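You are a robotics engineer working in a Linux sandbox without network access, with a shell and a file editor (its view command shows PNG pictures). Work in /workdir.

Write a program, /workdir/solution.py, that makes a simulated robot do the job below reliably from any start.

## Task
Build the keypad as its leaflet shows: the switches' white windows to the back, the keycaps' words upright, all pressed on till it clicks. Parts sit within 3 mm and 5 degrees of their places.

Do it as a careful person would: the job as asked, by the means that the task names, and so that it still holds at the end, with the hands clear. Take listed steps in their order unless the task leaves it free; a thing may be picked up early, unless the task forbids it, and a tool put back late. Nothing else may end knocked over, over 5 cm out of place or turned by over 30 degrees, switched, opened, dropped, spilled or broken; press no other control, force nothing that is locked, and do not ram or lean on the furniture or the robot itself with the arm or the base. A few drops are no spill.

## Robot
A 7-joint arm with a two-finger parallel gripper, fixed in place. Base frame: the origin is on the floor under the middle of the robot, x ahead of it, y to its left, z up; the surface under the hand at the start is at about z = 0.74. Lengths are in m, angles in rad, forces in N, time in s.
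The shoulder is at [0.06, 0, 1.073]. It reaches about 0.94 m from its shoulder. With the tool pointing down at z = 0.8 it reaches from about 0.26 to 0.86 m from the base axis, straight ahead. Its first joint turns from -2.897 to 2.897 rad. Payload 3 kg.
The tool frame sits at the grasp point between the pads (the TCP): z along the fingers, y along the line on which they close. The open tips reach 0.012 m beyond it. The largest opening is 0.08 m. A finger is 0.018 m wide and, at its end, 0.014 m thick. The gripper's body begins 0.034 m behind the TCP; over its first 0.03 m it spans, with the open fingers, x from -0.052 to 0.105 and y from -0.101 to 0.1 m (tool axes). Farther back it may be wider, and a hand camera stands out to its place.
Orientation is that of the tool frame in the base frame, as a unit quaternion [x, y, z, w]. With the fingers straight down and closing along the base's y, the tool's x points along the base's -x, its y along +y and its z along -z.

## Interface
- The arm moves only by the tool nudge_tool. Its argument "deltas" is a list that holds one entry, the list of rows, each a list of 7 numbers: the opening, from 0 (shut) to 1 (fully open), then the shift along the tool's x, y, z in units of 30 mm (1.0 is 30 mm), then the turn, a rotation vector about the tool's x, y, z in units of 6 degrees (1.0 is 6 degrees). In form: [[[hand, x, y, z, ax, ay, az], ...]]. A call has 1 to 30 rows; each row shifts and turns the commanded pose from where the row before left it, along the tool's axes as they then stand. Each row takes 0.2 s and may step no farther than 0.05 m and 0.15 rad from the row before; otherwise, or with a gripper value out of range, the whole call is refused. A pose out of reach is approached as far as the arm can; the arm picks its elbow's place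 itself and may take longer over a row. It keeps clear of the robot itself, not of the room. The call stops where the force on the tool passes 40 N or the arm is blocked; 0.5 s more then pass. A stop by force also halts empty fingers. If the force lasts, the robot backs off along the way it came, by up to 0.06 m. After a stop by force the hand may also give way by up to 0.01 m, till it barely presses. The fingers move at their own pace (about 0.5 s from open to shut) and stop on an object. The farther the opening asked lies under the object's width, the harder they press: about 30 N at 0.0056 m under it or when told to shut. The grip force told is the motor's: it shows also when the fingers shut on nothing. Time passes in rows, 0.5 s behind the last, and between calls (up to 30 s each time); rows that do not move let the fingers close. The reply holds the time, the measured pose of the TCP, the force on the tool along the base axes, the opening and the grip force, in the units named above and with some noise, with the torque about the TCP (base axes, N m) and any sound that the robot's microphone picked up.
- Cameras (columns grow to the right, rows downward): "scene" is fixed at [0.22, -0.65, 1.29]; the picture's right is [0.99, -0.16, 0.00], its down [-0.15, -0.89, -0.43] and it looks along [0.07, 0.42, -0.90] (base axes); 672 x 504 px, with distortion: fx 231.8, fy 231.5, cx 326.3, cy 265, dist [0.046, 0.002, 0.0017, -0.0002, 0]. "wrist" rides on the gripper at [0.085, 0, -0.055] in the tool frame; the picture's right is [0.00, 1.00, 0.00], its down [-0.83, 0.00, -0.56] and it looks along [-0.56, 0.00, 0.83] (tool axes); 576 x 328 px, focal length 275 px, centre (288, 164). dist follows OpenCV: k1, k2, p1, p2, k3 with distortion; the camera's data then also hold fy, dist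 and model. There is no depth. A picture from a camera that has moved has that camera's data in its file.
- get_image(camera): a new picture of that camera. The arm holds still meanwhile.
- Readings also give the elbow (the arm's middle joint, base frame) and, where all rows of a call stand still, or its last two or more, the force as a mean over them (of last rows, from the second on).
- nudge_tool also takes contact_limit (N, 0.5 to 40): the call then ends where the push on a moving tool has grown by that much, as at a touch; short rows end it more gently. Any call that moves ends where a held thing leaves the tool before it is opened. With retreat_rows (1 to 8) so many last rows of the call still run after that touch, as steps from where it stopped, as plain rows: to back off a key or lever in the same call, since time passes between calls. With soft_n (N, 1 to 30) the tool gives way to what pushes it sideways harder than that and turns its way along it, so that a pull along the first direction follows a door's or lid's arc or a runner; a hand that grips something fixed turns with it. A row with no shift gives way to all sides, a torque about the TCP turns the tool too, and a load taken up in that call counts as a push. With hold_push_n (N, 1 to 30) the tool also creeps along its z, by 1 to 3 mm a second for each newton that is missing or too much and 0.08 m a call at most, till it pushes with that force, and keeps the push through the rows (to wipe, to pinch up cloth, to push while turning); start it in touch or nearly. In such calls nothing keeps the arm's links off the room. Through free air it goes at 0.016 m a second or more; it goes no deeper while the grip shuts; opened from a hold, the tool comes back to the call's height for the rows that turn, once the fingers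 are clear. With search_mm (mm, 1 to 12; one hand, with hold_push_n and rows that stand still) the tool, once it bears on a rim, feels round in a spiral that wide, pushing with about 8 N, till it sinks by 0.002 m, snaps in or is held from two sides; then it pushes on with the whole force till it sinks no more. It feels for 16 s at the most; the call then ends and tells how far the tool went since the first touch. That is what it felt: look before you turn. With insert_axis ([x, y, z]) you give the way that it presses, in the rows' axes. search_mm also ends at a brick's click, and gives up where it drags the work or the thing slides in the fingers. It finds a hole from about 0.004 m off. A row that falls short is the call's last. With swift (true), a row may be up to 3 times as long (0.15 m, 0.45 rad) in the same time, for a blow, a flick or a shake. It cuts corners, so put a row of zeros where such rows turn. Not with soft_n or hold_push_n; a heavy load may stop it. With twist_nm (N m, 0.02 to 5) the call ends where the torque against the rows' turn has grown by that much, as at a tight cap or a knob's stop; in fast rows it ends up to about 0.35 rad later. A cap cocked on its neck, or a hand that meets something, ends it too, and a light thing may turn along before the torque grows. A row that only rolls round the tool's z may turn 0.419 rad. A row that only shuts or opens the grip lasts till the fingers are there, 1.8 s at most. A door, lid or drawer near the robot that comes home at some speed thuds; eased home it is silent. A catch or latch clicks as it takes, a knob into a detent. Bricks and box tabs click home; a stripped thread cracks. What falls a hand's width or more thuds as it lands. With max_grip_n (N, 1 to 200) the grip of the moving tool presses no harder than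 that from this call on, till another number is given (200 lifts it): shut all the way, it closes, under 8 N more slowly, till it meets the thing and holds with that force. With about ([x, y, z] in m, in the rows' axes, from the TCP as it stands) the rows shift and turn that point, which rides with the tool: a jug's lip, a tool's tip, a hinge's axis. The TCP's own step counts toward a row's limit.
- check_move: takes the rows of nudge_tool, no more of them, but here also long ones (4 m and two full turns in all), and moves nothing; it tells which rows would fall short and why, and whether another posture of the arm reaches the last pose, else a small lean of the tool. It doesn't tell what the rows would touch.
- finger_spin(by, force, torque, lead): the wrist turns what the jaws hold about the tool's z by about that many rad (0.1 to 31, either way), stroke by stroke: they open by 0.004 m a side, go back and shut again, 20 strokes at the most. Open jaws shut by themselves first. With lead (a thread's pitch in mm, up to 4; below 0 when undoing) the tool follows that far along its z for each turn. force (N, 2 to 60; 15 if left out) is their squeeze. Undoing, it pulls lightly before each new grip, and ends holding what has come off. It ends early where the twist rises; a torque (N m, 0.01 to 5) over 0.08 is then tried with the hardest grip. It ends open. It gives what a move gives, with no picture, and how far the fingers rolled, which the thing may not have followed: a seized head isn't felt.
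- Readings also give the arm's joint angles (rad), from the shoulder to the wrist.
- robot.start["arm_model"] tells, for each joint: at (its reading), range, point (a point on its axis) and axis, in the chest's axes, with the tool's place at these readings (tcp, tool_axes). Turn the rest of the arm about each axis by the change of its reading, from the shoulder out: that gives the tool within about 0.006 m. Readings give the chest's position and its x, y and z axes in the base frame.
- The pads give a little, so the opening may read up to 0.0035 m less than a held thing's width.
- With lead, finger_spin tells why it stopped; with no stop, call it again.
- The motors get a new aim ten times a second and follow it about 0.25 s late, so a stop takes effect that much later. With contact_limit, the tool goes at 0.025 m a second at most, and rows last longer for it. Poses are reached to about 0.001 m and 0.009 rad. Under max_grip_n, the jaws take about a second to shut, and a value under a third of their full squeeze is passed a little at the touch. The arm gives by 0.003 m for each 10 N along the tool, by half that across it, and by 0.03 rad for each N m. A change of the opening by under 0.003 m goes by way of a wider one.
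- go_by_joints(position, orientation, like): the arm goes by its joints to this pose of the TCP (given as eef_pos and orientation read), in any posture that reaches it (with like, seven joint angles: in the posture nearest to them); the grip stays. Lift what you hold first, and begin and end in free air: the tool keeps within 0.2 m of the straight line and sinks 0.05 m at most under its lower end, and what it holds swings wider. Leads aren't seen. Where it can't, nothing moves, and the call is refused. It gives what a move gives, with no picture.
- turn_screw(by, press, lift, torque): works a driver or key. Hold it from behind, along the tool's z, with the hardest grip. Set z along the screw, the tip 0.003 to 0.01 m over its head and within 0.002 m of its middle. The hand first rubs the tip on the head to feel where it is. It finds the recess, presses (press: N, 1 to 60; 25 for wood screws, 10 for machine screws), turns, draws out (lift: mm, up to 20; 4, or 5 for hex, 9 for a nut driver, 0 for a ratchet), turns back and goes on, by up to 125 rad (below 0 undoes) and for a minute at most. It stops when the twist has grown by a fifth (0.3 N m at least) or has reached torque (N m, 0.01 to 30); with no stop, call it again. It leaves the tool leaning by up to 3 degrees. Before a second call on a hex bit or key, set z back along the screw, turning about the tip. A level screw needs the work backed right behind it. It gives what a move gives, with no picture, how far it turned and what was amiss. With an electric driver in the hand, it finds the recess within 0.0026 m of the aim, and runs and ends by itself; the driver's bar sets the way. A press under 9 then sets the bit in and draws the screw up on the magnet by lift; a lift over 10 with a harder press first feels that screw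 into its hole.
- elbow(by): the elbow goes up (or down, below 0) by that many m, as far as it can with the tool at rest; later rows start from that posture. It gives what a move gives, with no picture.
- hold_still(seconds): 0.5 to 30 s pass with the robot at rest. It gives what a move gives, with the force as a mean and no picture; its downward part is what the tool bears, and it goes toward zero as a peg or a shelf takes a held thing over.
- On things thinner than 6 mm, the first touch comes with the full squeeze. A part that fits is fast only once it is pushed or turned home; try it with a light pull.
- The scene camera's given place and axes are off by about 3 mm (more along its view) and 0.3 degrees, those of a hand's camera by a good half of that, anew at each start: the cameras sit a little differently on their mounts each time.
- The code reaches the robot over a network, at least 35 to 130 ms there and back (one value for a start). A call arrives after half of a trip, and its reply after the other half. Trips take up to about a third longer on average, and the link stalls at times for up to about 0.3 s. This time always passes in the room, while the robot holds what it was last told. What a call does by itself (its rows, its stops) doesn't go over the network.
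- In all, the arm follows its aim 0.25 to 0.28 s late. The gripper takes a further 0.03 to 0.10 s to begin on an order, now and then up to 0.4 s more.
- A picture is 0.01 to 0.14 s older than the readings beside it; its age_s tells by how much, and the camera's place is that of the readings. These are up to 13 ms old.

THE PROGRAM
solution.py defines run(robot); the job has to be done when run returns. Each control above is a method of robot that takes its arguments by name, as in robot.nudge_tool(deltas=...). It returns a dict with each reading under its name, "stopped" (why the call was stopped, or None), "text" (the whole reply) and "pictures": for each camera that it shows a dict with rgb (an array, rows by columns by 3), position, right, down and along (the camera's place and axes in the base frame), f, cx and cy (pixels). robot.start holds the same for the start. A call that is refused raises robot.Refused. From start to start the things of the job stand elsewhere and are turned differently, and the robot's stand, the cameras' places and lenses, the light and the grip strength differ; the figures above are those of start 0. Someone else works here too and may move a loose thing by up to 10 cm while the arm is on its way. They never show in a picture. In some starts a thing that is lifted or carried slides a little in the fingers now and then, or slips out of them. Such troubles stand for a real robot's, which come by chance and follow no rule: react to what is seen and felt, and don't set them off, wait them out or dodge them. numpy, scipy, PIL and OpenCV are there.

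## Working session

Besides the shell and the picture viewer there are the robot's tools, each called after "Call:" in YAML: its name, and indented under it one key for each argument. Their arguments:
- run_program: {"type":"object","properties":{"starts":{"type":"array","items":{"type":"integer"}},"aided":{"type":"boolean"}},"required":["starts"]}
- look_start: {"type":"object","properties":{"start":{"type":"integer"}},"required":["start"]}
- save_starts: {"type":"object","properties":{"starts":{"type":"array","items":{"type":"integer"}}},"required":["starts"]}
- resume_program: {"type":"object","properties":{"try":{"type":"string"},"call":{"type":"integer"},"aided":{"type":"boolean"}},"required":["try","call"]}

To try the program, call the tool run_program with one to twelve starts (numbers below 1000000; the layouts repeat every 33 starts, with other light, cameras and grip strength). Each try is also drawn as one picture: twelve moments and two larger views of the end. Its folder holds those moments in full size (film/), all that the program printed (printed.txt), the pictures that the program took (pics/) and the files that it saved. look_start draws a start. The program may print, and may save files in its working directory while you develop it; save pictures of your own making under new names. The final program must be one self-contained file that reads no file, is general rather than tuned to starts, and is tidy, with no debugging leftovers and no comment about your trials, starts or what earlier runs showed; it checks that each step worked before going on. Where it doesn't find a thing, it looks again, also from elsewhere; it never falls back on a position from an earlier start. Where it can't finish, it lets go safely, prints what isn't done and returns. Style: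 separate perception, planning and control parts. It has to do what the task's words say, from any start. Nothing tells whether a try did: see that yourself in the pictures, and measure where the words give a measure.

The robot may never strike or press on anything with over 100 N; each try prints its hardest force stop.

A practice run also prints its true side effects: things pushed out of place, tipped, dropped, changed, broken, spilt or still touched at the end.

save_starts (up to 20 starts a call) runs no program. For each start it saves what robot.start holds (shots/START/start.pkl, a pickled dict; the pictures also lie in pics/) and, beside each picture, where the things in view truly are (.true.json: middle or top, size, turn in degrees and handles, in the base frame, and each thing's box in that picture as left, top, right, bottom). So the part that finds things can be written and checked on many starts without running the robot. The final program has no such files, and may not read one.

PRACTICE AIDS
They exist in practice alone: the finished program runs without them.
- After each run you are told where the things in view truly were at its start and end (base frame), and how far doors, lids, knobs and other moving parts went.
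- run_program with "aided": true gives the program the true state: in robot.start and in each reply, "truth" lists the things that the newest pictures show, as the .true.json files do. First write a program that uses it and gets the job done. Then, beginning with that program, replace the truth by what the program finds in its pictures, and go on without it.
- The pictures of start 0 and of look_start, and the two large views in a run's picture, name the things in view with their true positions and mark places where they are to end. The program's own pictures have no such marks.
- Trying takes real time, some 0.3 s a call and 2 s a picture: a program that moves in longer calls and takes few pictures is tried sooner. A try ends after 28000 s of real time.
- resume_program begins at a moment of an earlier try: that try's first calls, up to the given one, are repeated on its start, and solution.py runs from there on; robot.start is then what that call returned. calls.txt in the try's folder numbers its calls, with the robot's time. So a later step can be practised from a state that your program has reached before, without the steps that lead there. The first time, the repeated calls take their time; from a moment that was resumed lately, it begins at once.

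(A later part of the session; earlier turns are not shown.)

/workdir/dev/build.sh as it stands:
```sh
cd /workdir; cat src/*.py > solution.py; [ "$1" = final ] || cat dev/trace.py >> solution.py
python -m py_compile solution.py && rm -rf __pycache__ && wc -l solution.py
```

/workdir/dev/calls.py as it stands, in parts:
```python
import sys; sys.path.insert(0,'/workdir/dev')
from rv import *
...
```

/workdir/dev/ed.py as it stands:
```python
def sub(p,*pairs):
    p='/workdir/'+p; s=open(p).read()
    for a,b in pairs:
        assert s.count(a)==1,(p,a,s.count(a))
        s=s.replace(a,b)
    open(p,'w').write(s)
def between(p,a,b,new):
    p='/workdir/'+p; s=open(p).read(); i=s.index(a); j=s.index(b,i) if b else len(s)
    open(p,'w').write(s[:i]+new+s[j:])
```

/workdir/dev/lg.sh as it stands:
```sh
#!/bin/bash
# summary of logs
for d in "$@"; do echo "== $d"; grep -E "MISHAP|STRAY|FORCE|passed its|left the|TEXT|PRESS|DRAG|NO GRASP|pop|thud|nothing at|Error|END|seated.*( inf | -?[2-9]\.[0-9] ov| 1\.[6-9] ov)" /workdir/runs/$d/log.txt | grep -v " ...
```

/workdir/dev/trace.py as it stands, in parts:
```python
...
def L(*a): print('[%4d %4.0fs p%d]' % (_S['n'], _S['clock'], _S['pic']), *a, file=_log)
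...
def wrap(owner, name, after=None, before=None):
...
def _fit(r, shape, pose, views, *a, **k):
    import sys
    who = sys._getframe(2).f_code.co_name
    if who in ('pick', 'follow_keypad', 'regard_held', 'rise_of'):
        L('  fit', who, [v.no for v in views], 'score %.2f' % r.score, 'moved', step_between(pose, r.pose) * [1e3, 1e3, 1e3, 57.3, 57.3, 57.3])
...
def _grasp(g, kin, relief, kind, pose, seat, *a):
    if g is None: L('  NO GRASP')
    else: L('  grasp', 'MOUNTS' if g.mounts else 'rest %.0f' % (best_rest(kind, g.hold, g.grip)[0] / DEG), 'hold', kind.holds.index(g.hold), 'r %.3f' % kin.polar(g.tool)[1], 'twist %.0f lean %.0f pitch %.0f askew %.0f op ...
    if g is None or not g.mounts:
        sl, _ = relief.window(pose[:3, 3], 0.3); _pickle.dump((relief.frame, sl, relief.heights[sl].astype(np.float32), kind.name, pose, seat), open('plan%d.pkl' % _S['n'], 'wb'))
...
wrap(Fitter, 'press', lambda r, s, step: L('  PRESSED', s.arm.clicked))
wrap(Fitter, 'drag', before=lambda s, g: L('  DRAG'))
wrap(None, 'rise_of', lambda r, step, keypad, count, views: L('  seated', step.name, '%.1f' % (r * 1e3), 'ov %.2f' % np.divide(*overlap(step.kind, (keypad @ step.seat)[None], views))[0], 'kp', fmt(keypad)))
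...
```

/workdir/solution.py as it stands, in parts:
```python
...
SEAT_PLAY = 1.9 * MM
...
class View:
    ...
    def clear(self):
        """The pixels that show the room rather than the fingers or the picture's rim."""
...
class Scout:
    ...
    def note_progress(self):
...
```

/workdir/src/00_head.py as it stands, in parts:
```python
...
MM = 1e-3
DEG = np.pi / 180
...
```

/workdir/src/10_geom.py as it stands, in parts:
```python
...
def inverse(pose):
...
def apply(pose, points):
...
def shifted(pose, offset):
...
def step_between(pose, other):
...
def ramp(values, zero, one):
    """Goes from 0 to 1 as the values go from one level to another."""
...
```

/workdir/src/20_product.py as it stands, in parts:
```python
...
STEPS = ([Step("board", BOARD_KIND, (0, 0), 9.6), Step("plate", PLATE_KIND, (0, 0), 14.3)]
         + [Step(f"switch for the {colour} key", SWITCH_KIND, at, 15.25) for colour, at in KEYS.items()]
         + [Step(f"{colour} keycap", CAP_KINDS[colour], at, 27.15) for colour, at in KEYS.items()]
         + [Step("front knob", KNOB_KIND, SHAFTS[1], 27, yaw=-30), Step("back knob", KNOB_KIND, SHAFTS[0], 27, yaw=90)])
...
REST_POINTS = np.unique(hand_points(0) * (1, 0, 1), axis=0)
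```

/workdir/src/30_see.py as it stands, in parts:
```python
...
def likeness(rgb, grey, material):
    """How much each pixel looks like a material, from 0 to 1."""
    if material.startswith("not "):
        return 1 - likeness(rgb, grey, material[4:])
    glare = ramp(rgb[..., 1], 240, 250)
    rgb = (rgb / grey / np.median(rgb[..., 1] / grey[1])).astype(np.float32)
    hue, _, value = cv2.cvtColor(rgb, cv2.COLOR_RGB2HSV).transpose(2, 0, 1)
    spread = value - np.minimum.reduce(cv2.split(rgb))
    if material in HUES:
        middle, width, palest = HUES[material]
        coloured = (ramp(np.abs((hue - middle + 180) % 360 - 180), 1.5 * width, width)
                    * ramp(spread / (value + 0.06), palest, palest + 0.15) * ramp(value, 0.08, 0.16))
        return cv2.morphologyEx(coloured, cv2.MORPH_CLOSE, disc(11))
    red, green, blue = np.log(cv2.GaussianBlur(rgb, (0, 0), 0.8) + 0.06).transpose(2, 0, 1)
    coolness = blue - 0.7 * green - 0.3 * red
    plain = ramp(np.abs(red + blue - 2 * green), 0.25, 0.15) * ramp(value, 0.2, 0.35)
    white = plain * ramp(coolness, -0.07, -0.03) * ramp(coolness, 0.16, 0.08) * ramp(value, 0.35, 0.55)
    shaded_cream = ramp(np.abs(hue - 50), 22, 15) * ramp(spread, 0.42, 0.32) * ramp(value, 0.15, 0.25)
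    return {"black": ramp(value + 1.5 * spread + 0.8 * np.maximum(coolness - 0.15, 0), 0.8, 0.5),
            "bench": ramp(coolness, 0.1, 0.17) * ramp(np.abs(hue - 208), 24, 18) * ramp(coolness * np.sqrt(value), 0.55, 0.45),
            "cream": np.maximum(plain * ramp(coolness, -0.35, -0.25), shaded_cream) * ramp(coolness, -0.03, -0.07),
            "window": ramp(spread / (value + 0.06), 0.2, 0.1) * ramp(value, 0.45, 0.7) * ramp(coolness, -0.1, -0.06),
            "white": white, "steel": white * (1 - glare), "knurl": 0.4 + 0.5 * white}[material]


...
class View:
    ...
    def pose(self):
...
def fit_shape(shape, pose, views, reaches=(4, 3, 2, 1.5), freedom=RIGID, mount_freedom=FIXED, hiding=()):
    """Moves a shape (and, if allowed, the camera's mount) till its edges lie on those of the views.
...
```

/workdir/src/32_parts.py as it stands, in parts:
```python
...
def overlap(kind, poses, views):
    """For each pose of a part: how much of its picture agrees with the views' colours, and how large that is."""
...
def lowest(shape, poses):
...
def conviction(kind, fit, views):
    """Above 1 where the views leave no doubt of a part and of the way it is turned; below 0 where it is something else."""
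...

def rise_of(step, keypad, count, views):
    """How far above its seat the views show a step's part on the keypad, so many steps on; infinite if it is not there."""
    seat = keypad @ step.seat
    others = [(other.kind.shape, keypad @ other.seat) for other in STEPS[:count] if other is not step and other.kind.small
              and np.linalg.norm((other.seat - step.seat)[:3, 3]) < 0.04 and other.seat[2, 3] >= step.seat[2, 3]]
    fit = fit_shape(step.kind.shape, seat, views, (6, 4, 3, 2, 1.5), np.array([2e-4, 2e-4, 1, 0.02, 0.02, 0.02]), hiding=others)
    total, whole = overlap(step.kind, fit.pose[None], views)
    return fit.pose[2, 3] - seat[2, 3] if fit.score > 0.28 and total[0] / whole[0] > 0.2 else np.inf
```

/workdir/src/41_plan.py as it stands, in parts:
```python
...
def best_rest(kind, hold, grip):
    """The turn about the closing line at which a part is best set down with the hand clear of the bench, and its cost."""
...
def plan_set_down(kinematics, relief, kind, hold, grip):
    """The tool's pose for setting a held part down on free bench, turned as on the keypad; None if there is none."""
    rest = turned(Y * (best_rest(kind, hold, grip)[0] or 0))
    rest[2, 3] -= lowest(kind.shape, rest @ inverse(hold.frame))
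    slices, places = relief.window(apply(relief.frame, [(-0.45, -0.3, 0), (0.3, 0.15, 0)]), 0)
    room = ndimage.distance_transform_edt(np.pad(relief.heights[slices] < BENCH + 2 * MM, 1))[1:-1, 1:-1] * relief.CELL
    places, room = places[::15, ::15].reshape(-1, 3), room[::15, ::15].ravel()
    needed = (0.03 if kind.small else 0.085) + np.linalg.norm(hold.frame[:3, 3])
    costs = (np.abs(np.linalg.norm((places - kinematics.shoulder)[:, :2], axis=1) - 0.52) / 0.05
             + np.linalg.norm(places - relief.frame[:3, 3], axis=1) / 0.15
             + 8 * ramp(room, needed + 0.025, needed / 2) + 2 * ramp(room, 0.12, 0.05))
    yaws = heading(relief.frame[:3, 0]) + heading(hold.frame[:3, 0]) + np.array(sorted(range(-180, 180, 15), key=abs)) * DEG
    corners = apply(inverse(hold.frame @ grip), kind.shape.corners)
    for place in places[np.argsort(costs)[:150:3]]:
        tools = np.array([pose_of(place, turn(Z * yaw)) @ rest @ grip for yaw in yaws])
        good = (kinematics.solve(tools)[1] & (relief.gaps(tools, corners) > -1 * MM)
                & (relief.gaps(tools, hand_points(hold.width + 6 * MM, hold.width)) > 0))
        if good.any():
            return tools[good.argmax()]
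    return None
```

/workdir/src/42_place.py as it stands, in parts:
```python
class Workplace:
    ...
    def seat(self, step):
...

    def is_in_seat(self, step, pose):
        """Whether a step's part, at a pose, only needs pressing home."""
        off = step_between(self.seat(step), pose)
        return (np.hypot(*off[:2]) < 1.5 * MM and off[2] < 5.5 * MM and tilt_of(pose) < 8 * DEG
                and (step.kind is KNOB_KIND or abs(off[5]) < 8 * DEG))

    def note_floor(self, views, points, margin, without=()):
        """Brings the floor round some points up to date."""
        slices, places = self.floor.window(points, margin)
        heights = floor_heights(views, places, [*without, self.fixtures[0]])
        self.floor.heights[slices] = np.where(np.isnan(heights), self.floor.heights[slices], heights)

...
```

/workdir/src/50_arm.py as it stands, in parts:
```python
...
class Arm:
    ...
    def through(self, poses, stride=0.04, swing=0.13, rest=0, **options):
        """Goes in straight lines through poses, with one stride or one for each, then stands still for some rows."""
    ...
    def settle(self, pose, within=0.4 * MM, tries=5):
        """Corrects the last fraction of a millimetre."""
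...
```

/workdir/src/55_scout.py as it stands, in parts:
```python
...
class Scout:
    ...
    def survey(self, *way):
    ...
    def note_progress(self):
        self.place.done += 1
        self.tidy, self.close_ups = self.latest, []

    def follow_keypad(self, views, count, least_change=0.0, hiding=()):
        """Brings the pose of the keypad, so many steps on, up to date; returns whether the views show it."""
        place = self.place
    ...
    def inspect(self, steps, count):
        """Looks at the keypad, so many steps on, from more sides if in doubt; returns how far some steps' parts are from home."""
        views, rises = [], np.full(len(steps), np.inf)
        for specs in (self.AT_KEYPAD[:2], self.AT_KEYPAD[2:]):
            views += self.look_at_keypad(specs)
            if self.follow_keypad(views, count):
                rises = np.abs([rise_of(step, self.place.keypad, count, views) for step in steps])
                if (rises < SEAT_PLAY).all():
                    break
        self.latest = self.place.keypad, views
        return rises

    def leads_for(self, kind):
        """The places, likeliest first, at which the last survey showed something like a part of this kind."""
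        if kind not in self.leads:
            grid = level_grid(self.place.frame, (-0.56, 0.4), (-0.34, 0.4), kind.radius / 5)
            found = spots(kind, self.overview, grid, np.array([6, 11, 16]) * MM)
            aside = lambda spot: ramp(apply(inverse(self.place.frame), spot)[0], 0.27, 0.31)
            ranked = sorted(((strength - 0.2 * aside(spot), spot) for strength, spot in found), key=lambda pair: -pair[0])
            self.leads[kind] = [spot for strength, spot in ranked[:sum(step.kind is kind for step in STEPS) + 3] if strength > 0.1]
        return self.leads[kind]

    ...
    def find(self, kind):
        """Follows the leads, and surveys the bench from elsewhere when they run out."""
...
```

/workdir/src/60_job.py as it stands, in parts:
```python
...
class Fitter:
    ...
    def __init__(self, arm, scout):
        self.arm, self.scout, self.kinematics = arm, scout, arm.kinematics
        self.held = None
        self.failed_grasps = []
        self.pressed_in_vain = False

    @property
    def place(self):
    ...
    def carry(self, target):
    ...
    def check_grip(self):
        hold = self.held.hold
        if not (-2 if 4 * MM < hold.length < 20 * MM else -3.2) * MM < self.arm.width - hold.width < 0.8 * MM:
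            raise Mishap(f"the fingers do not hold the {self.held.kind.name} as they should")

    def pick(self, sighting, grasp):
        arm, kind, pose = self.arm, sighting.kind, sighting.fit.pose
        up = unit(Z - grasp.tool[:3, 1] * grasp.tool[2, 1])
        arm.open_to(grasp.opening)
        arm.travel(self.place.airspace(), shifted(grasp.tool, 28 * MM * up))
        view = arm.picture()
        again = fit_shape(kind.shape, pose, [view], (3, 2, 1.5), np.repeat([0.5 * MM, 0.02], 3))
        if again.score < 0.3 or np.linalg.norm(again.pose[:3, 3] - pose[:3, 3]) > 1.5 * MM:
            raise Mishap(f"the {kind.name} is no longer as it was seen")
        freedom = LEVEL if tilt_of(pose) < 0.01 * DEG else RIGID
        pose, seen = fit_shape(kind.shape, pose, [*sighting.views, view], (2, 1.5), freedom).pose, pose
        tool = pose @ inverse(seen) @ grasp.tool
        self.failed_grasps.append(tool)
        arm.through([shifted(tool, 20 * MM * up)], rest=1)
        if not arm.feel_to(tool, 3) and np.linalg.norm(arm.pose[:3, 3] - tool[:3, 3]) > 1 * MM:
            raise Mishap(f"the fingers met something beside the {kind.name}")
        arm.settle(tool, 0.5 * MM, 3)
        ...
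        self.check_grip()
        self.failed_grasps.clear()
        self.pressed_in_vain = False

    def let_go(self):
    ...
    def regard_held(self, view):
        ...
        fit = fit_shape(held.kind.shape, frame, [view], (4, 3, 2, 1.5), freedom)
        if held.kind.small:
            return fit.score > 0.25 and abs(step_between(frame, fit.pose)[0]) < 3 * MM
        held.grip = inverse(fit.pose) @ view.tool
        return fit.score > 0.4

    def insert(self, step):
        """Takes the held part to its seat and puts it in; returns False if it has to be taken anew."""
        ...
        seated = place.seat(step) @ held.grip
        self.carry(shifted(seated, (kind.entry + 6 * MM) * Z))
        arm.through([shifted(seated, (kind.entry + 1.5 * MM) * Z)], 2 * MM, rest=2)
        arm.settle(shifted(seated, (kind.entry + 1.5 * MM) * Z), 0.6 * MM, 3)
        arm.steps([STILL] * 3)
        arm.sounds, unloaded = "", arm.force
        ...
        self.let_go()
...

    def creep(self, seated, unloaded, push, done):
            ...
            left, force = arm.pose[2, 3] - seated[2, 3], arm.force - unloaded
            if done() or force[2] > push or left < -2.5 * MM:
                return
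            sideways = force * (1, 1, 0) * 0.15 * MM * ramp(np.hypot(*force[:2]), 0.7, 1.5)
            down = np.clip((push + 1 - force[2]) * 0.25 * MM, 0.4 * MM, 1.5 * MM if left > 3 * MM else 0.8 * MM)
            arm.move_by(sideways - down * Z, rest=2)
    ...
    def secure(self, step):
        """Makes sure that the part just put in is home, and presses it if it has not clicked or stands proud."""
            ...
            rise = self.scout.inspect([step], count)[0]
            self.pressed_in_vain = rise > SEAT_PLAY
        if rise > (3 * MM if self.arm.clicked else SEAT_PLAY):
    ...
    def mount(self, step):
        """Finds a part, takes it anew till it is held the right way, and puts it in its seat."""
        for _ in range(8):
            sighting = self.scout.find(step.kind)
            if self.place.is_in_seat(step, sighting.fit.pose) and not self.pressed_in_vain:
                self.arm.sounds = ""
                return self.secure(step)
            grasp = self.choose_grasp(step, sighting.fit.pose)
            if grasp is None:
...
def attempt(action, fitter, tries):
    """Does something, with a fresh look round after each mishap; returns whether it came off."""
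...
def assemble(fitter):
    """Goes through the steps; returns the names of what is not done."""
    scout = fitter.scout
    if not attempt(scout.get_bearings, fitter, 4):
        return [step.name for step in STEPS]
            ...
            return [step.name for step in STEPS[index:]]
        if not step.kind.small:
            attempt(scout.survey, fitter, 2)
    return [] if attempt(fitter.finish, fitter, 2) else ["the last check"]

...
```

```bash
cd /workdir/dev; cat > /tmp/e.py <<'E'
import sys; sys.path.insert(0,'/workdir/dev')
from ed import *
sub('dev/trace.py',("(best_rest(kind, g.hold, g.grip)[0] / DEG)","((best_rest(kind, g.hold, g.grip)[0] or 0) / DEG)"),
 ("'regard_held', 'rise_of')","'regard_held', 'fit_at_seat')"))
sub('dev/replan.py',("(best_rest(kind, g.hold, g.grip)[0] / DEG)","((best_rest(kind, g.hold, g.grip)[0] or 0) / DEG)"))
sub('src/41_plan.py',("""    rest[2, 3] -= lowest(kind.shape, rest @ inverse(hold.frame))
""","""    rest[2, 3] -= min(lowest(kind.shape, rest @ inverse(hold.frame)), apply(rest @ grip, REST_POINTS)[:, 2].min() - 0.5 * MM)
"""))
sub('src/30_see.py',("ramp(coolness, -0.07, -0.03) * ramp(coolness, 0.16","ramp(coolness, -0.085, -0.05) * ramp(coolness, 0.16"),
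 ("* ramp(coolness, -0.03, -0.07),","* ramp(coolness, -0.05, -0.085),"))
between('src/32_parts.py','def rise_of(',None,'''def fit_at_seat(step, keypad, count, views):
    """The fit of a step's part in or just over its seat on the keypad, so many steps on; None if it is not there."""
    others = [(other.kind.shape, keypad @ other.seat) for other in STEPS[:count] if other is not step and other.kind.small
              and np.linalg.norm((other.seat - step.seat)[:3, 3]) < 0.04 and other.seat[2, 3] >= step.seat[2, 3]]
    freedom = np.array([2e-4, 2e-4, 1, 0.02, 0.02, 0.02])
    fit = fit_shape(step.kind.shape, keypad @ step.seat, views, (6, 4, 3, 2, 1.5), freedom, hiding=others)
    total, whole = overlap(step.kind, fit.pose[None], views)
    return fit if fit.score > 0.28 and total[0] / whole[0] > 0.2 else None


def rise_of(step, keypad, count, views):
    """How far from the level of its seat the views show a step's part; infinite if it is not there."""
    fit = fit_at_seat(step, keypad, count, views)
    return abs(fit.pose[2, 3] - (keypad @ step.seat)[2, 3]) if fit else np.inf
''')
between('src/42_place.py','    def is_in_seat(','    def note_floor','')
sub('src/55_scout.py',("""        self.place.done += 1
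        self.tidy,""","""        self.place.done += 1
        if not STEPS[self.place.done - 1].kind.small:
            with suppress(Mishap):
                self.survey()
        self.tidy,"""),
("np.abs([rise_of(step, self.place.keypad, count, views) for step in steps])","np.array([rise_of(step, self.place.keypad, count, views) for step in steps])"),
("""    def leads_for(self, kind):""","""    def shows_in_seat(self, step):
        \"\"\"Whether the last survey showed the next step's part standing in its seat, turned the right way.\"\"\"
        fit = self.close_ups and fit_at_seat(step, self.place.keypad, self.place.done + 1, self.close_ups)
        return bool(fit) and conviction(step.kind, fit, self.close_ups) > 0.6

    def leads_for(self, kind):"""))
sub('src/60_job.py',("""        if not (-2 if 4 * MM < hold.length < 20 * MM else -3.2) * MM < self.arm.width - hold.width < 0.8 * MM:
""","""        least, most = -2 if 4 * MM < hold.length < 20 * MM else -3.2, 0.8 if len(hold.tips) else 2
        if not least * MM < self.arm.width - hold.width < most * MM:
"""),
("""        if held.kind.small:
            return fit.score > 0.25 and abs(step_between(frame, fit.pose)[0]) < 3 * MM
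""","""        if held.kind.small:
            slip = step_between(frame, fit.pose)[0]
            held.grip = shifted(held.grip, -slip / 2 * X)         # one view cannot tell a slip along the pads from one down them
            return fit.score > 0.25 and abs(slip) < 3 * MM
"""),
("""        self.carry(shifted(seated, (kind.entry + 6 * MM) * Z))
        arm.through([shifted(seated, (kind.entry + 1.5 * MM) * Z)], 2 * MM, rest=2)
        arm.settle(shifted(seated, (kind.entry + 1.5 * MM) * Z), 0.6 * MM, 3)
""","""        self.carry(shifted(seated, (kind.entry + 7 * MM) * Z))
        for height, within in ((4.5 * MM, 1 * MM), (1.5 * MM, 0.6 * MM)):
            hover = shifted(seated, (kind.entry + height) * Z)
            arm.through([hover], 2 * MM, rest=2)
            arm.settle(hover, within, 3)
"""),
("""            if done() or force[2] > push or left < -2.5 * MM:
                return
            sideways = force * (1, 1, 0) * 0.15 * MM * ramp(np.hypot(*force[:2]), 0.7, 1.5)
""","""            across = np.hypot(*force[:2])
            if done() or force[2] > push + min(0.7 * across, push) or left < -2.5 * MM:
                return
            sideways = force * (1, 1, 0) * 0.15 * MM * ramp(across, 0.7, 1.5)
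"""),
("""        for _ in range(8):
            sighting = self.scout.find(step.kind)
            if self.place.is_in_seat(step, sighting.fit.pose) and not self.pressed_in_vain:
                self.arm.sounds = ""
                return self.secure(step)
""","""        if not self.pressed_in_vain and self.scout.shows_in_seat(step):
            self.arm.sounds = ""
            return self.secure(step)
        for _ in range(8):
            sighting = self.scout.find(step.kind)
"""),
("""        if not step.kind.small:
            attempt(scout.survey, fitter, 2)
""",""),
("""    scout = fitter.scout
    if not attempt(scout.get_bearings, fitter, 4):""","""    if not attempt(fitter.scout.get_bearings, fitter, 4):"""))
E
python /tmp/e.py; cd ..; cat src/10_geom.py | sed -n 1,70p; sh dev/build.sh
```

```text
# ======================================================================================
# Geometry
# ======================================================================================

def pose_of(position=(0, 0, 0), axes=None):
    pose = np.eye(4)
    pose[:3, 3] = position
    if axes is not None:
        pose[:3, :3] = axes
    return pose


def turn(vector):
    """The rotation matrix of a rotation vector."""
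    return cv2.Rodrigues(np.asarray(vector, float))[0]


def turn_vector(axes):
    return Rotation.from_matrix(axes[:3, :3]).as_rotvec()


def turn_between(direction, other):
    """The shortest rotation vector that takes one unit vector to another."""
    axis = np.cross(direction, other)
    return unit(axis) * np.arctan2(np.linalg.norm(axis), direction @ other)


def turned(vector, about=(0, 0, 0)):
    """The pose that turns things about a point."""
    return pose_of(about - turn(vector) @ about, turn(vector))


def inverse(pose):
    return pose_of(-pose[:3, :3].T @ pose[:3, 3], pose[:3, :3].T)


def apply(pose, points):
    return np.asarray(points) @ pose[:3, :3].T + pose[:3, 3]


def shifted(pose, offset):
    return pose_of(pose[:3, 3] + offset, pose[:3, :3])


def stepped(pose, step):
    """The pose after a shift step[:3] and a turn step[3:] in its own axes."""
    return pose @ pose_of(step[:3], turn(step[3:]))


def step_between(pose, other):
    change = inverse(pose) @ other
    return np.r_[change[:3, 3], turn_vector(change)]


def unit(vector):
    return vector / (np.linalg.norm(vector, axis=-1, keepdims=True) + 1e-12)


def ramp(values, zero, one):
    """Goes from 0 to 1 as the values go from one level to another."""
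    return np.clip((values - zero) / (one - zero), 0, 1)


def heading(vector):
    return np.arctan2(vector[1], vector[0])


def wrapped(angle):
    return (angle + np.pi) % (2 * np.pi) - np.pi

1909 solution.py
```

```bash
cd /workdir/dev; cat > /tmp/e.py <<'E'
import sys; sys.path.insert(0,'/workdir/dev')
from ed import *
sub('src/60_job.py',("""        self.failed_grasps = []
        self.pressed_in_vain = False
""","""        self.failed_grasps = []
        self.retake = False               # whether the part in the next seat has to come out again
"""),
("""        self.failed_grasps.clear()
        self.pressed_in_vain = False
""","""        self.failed_grasps.clear()
"""),
("self.pressed_in_vain = rise > SEAT_PLAY","self.retake = rise > SEAT_PLAY"),
("""        self.pressed_in_vain = False
        self.scout.note_progress()""","""        self.retake = False
        self.scout.note_progress()"""),
("""        if not self.pressed_in_vain and self.scout.shows_in_seat(step):
            self.arm.sounds = ""
""","""        retake, self.retake = self.retake, False
        if not retake and self.scout.shows_in_seat(step):
            self.arm.sounds, self.retake = "", True
"""))
sub('dev/trace.py',("wrap(Fitter, 'drag',","wrap(Scout, 'shows_in_seat', lambda r, s, step: s.close_ups and L('  INSEAT', r))\nwrap(Fitter, 'drag',"))
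sub('dev/lg.sh',("MISHAP|STRAY","MISHAP|INSEAT True|STRAY"))
E
python /tmp/e.py; cd ..; sh dev/build.sh; python -m pyflakes solution.py 2>/dev/null | head
```

```text
1910 solution.py
```

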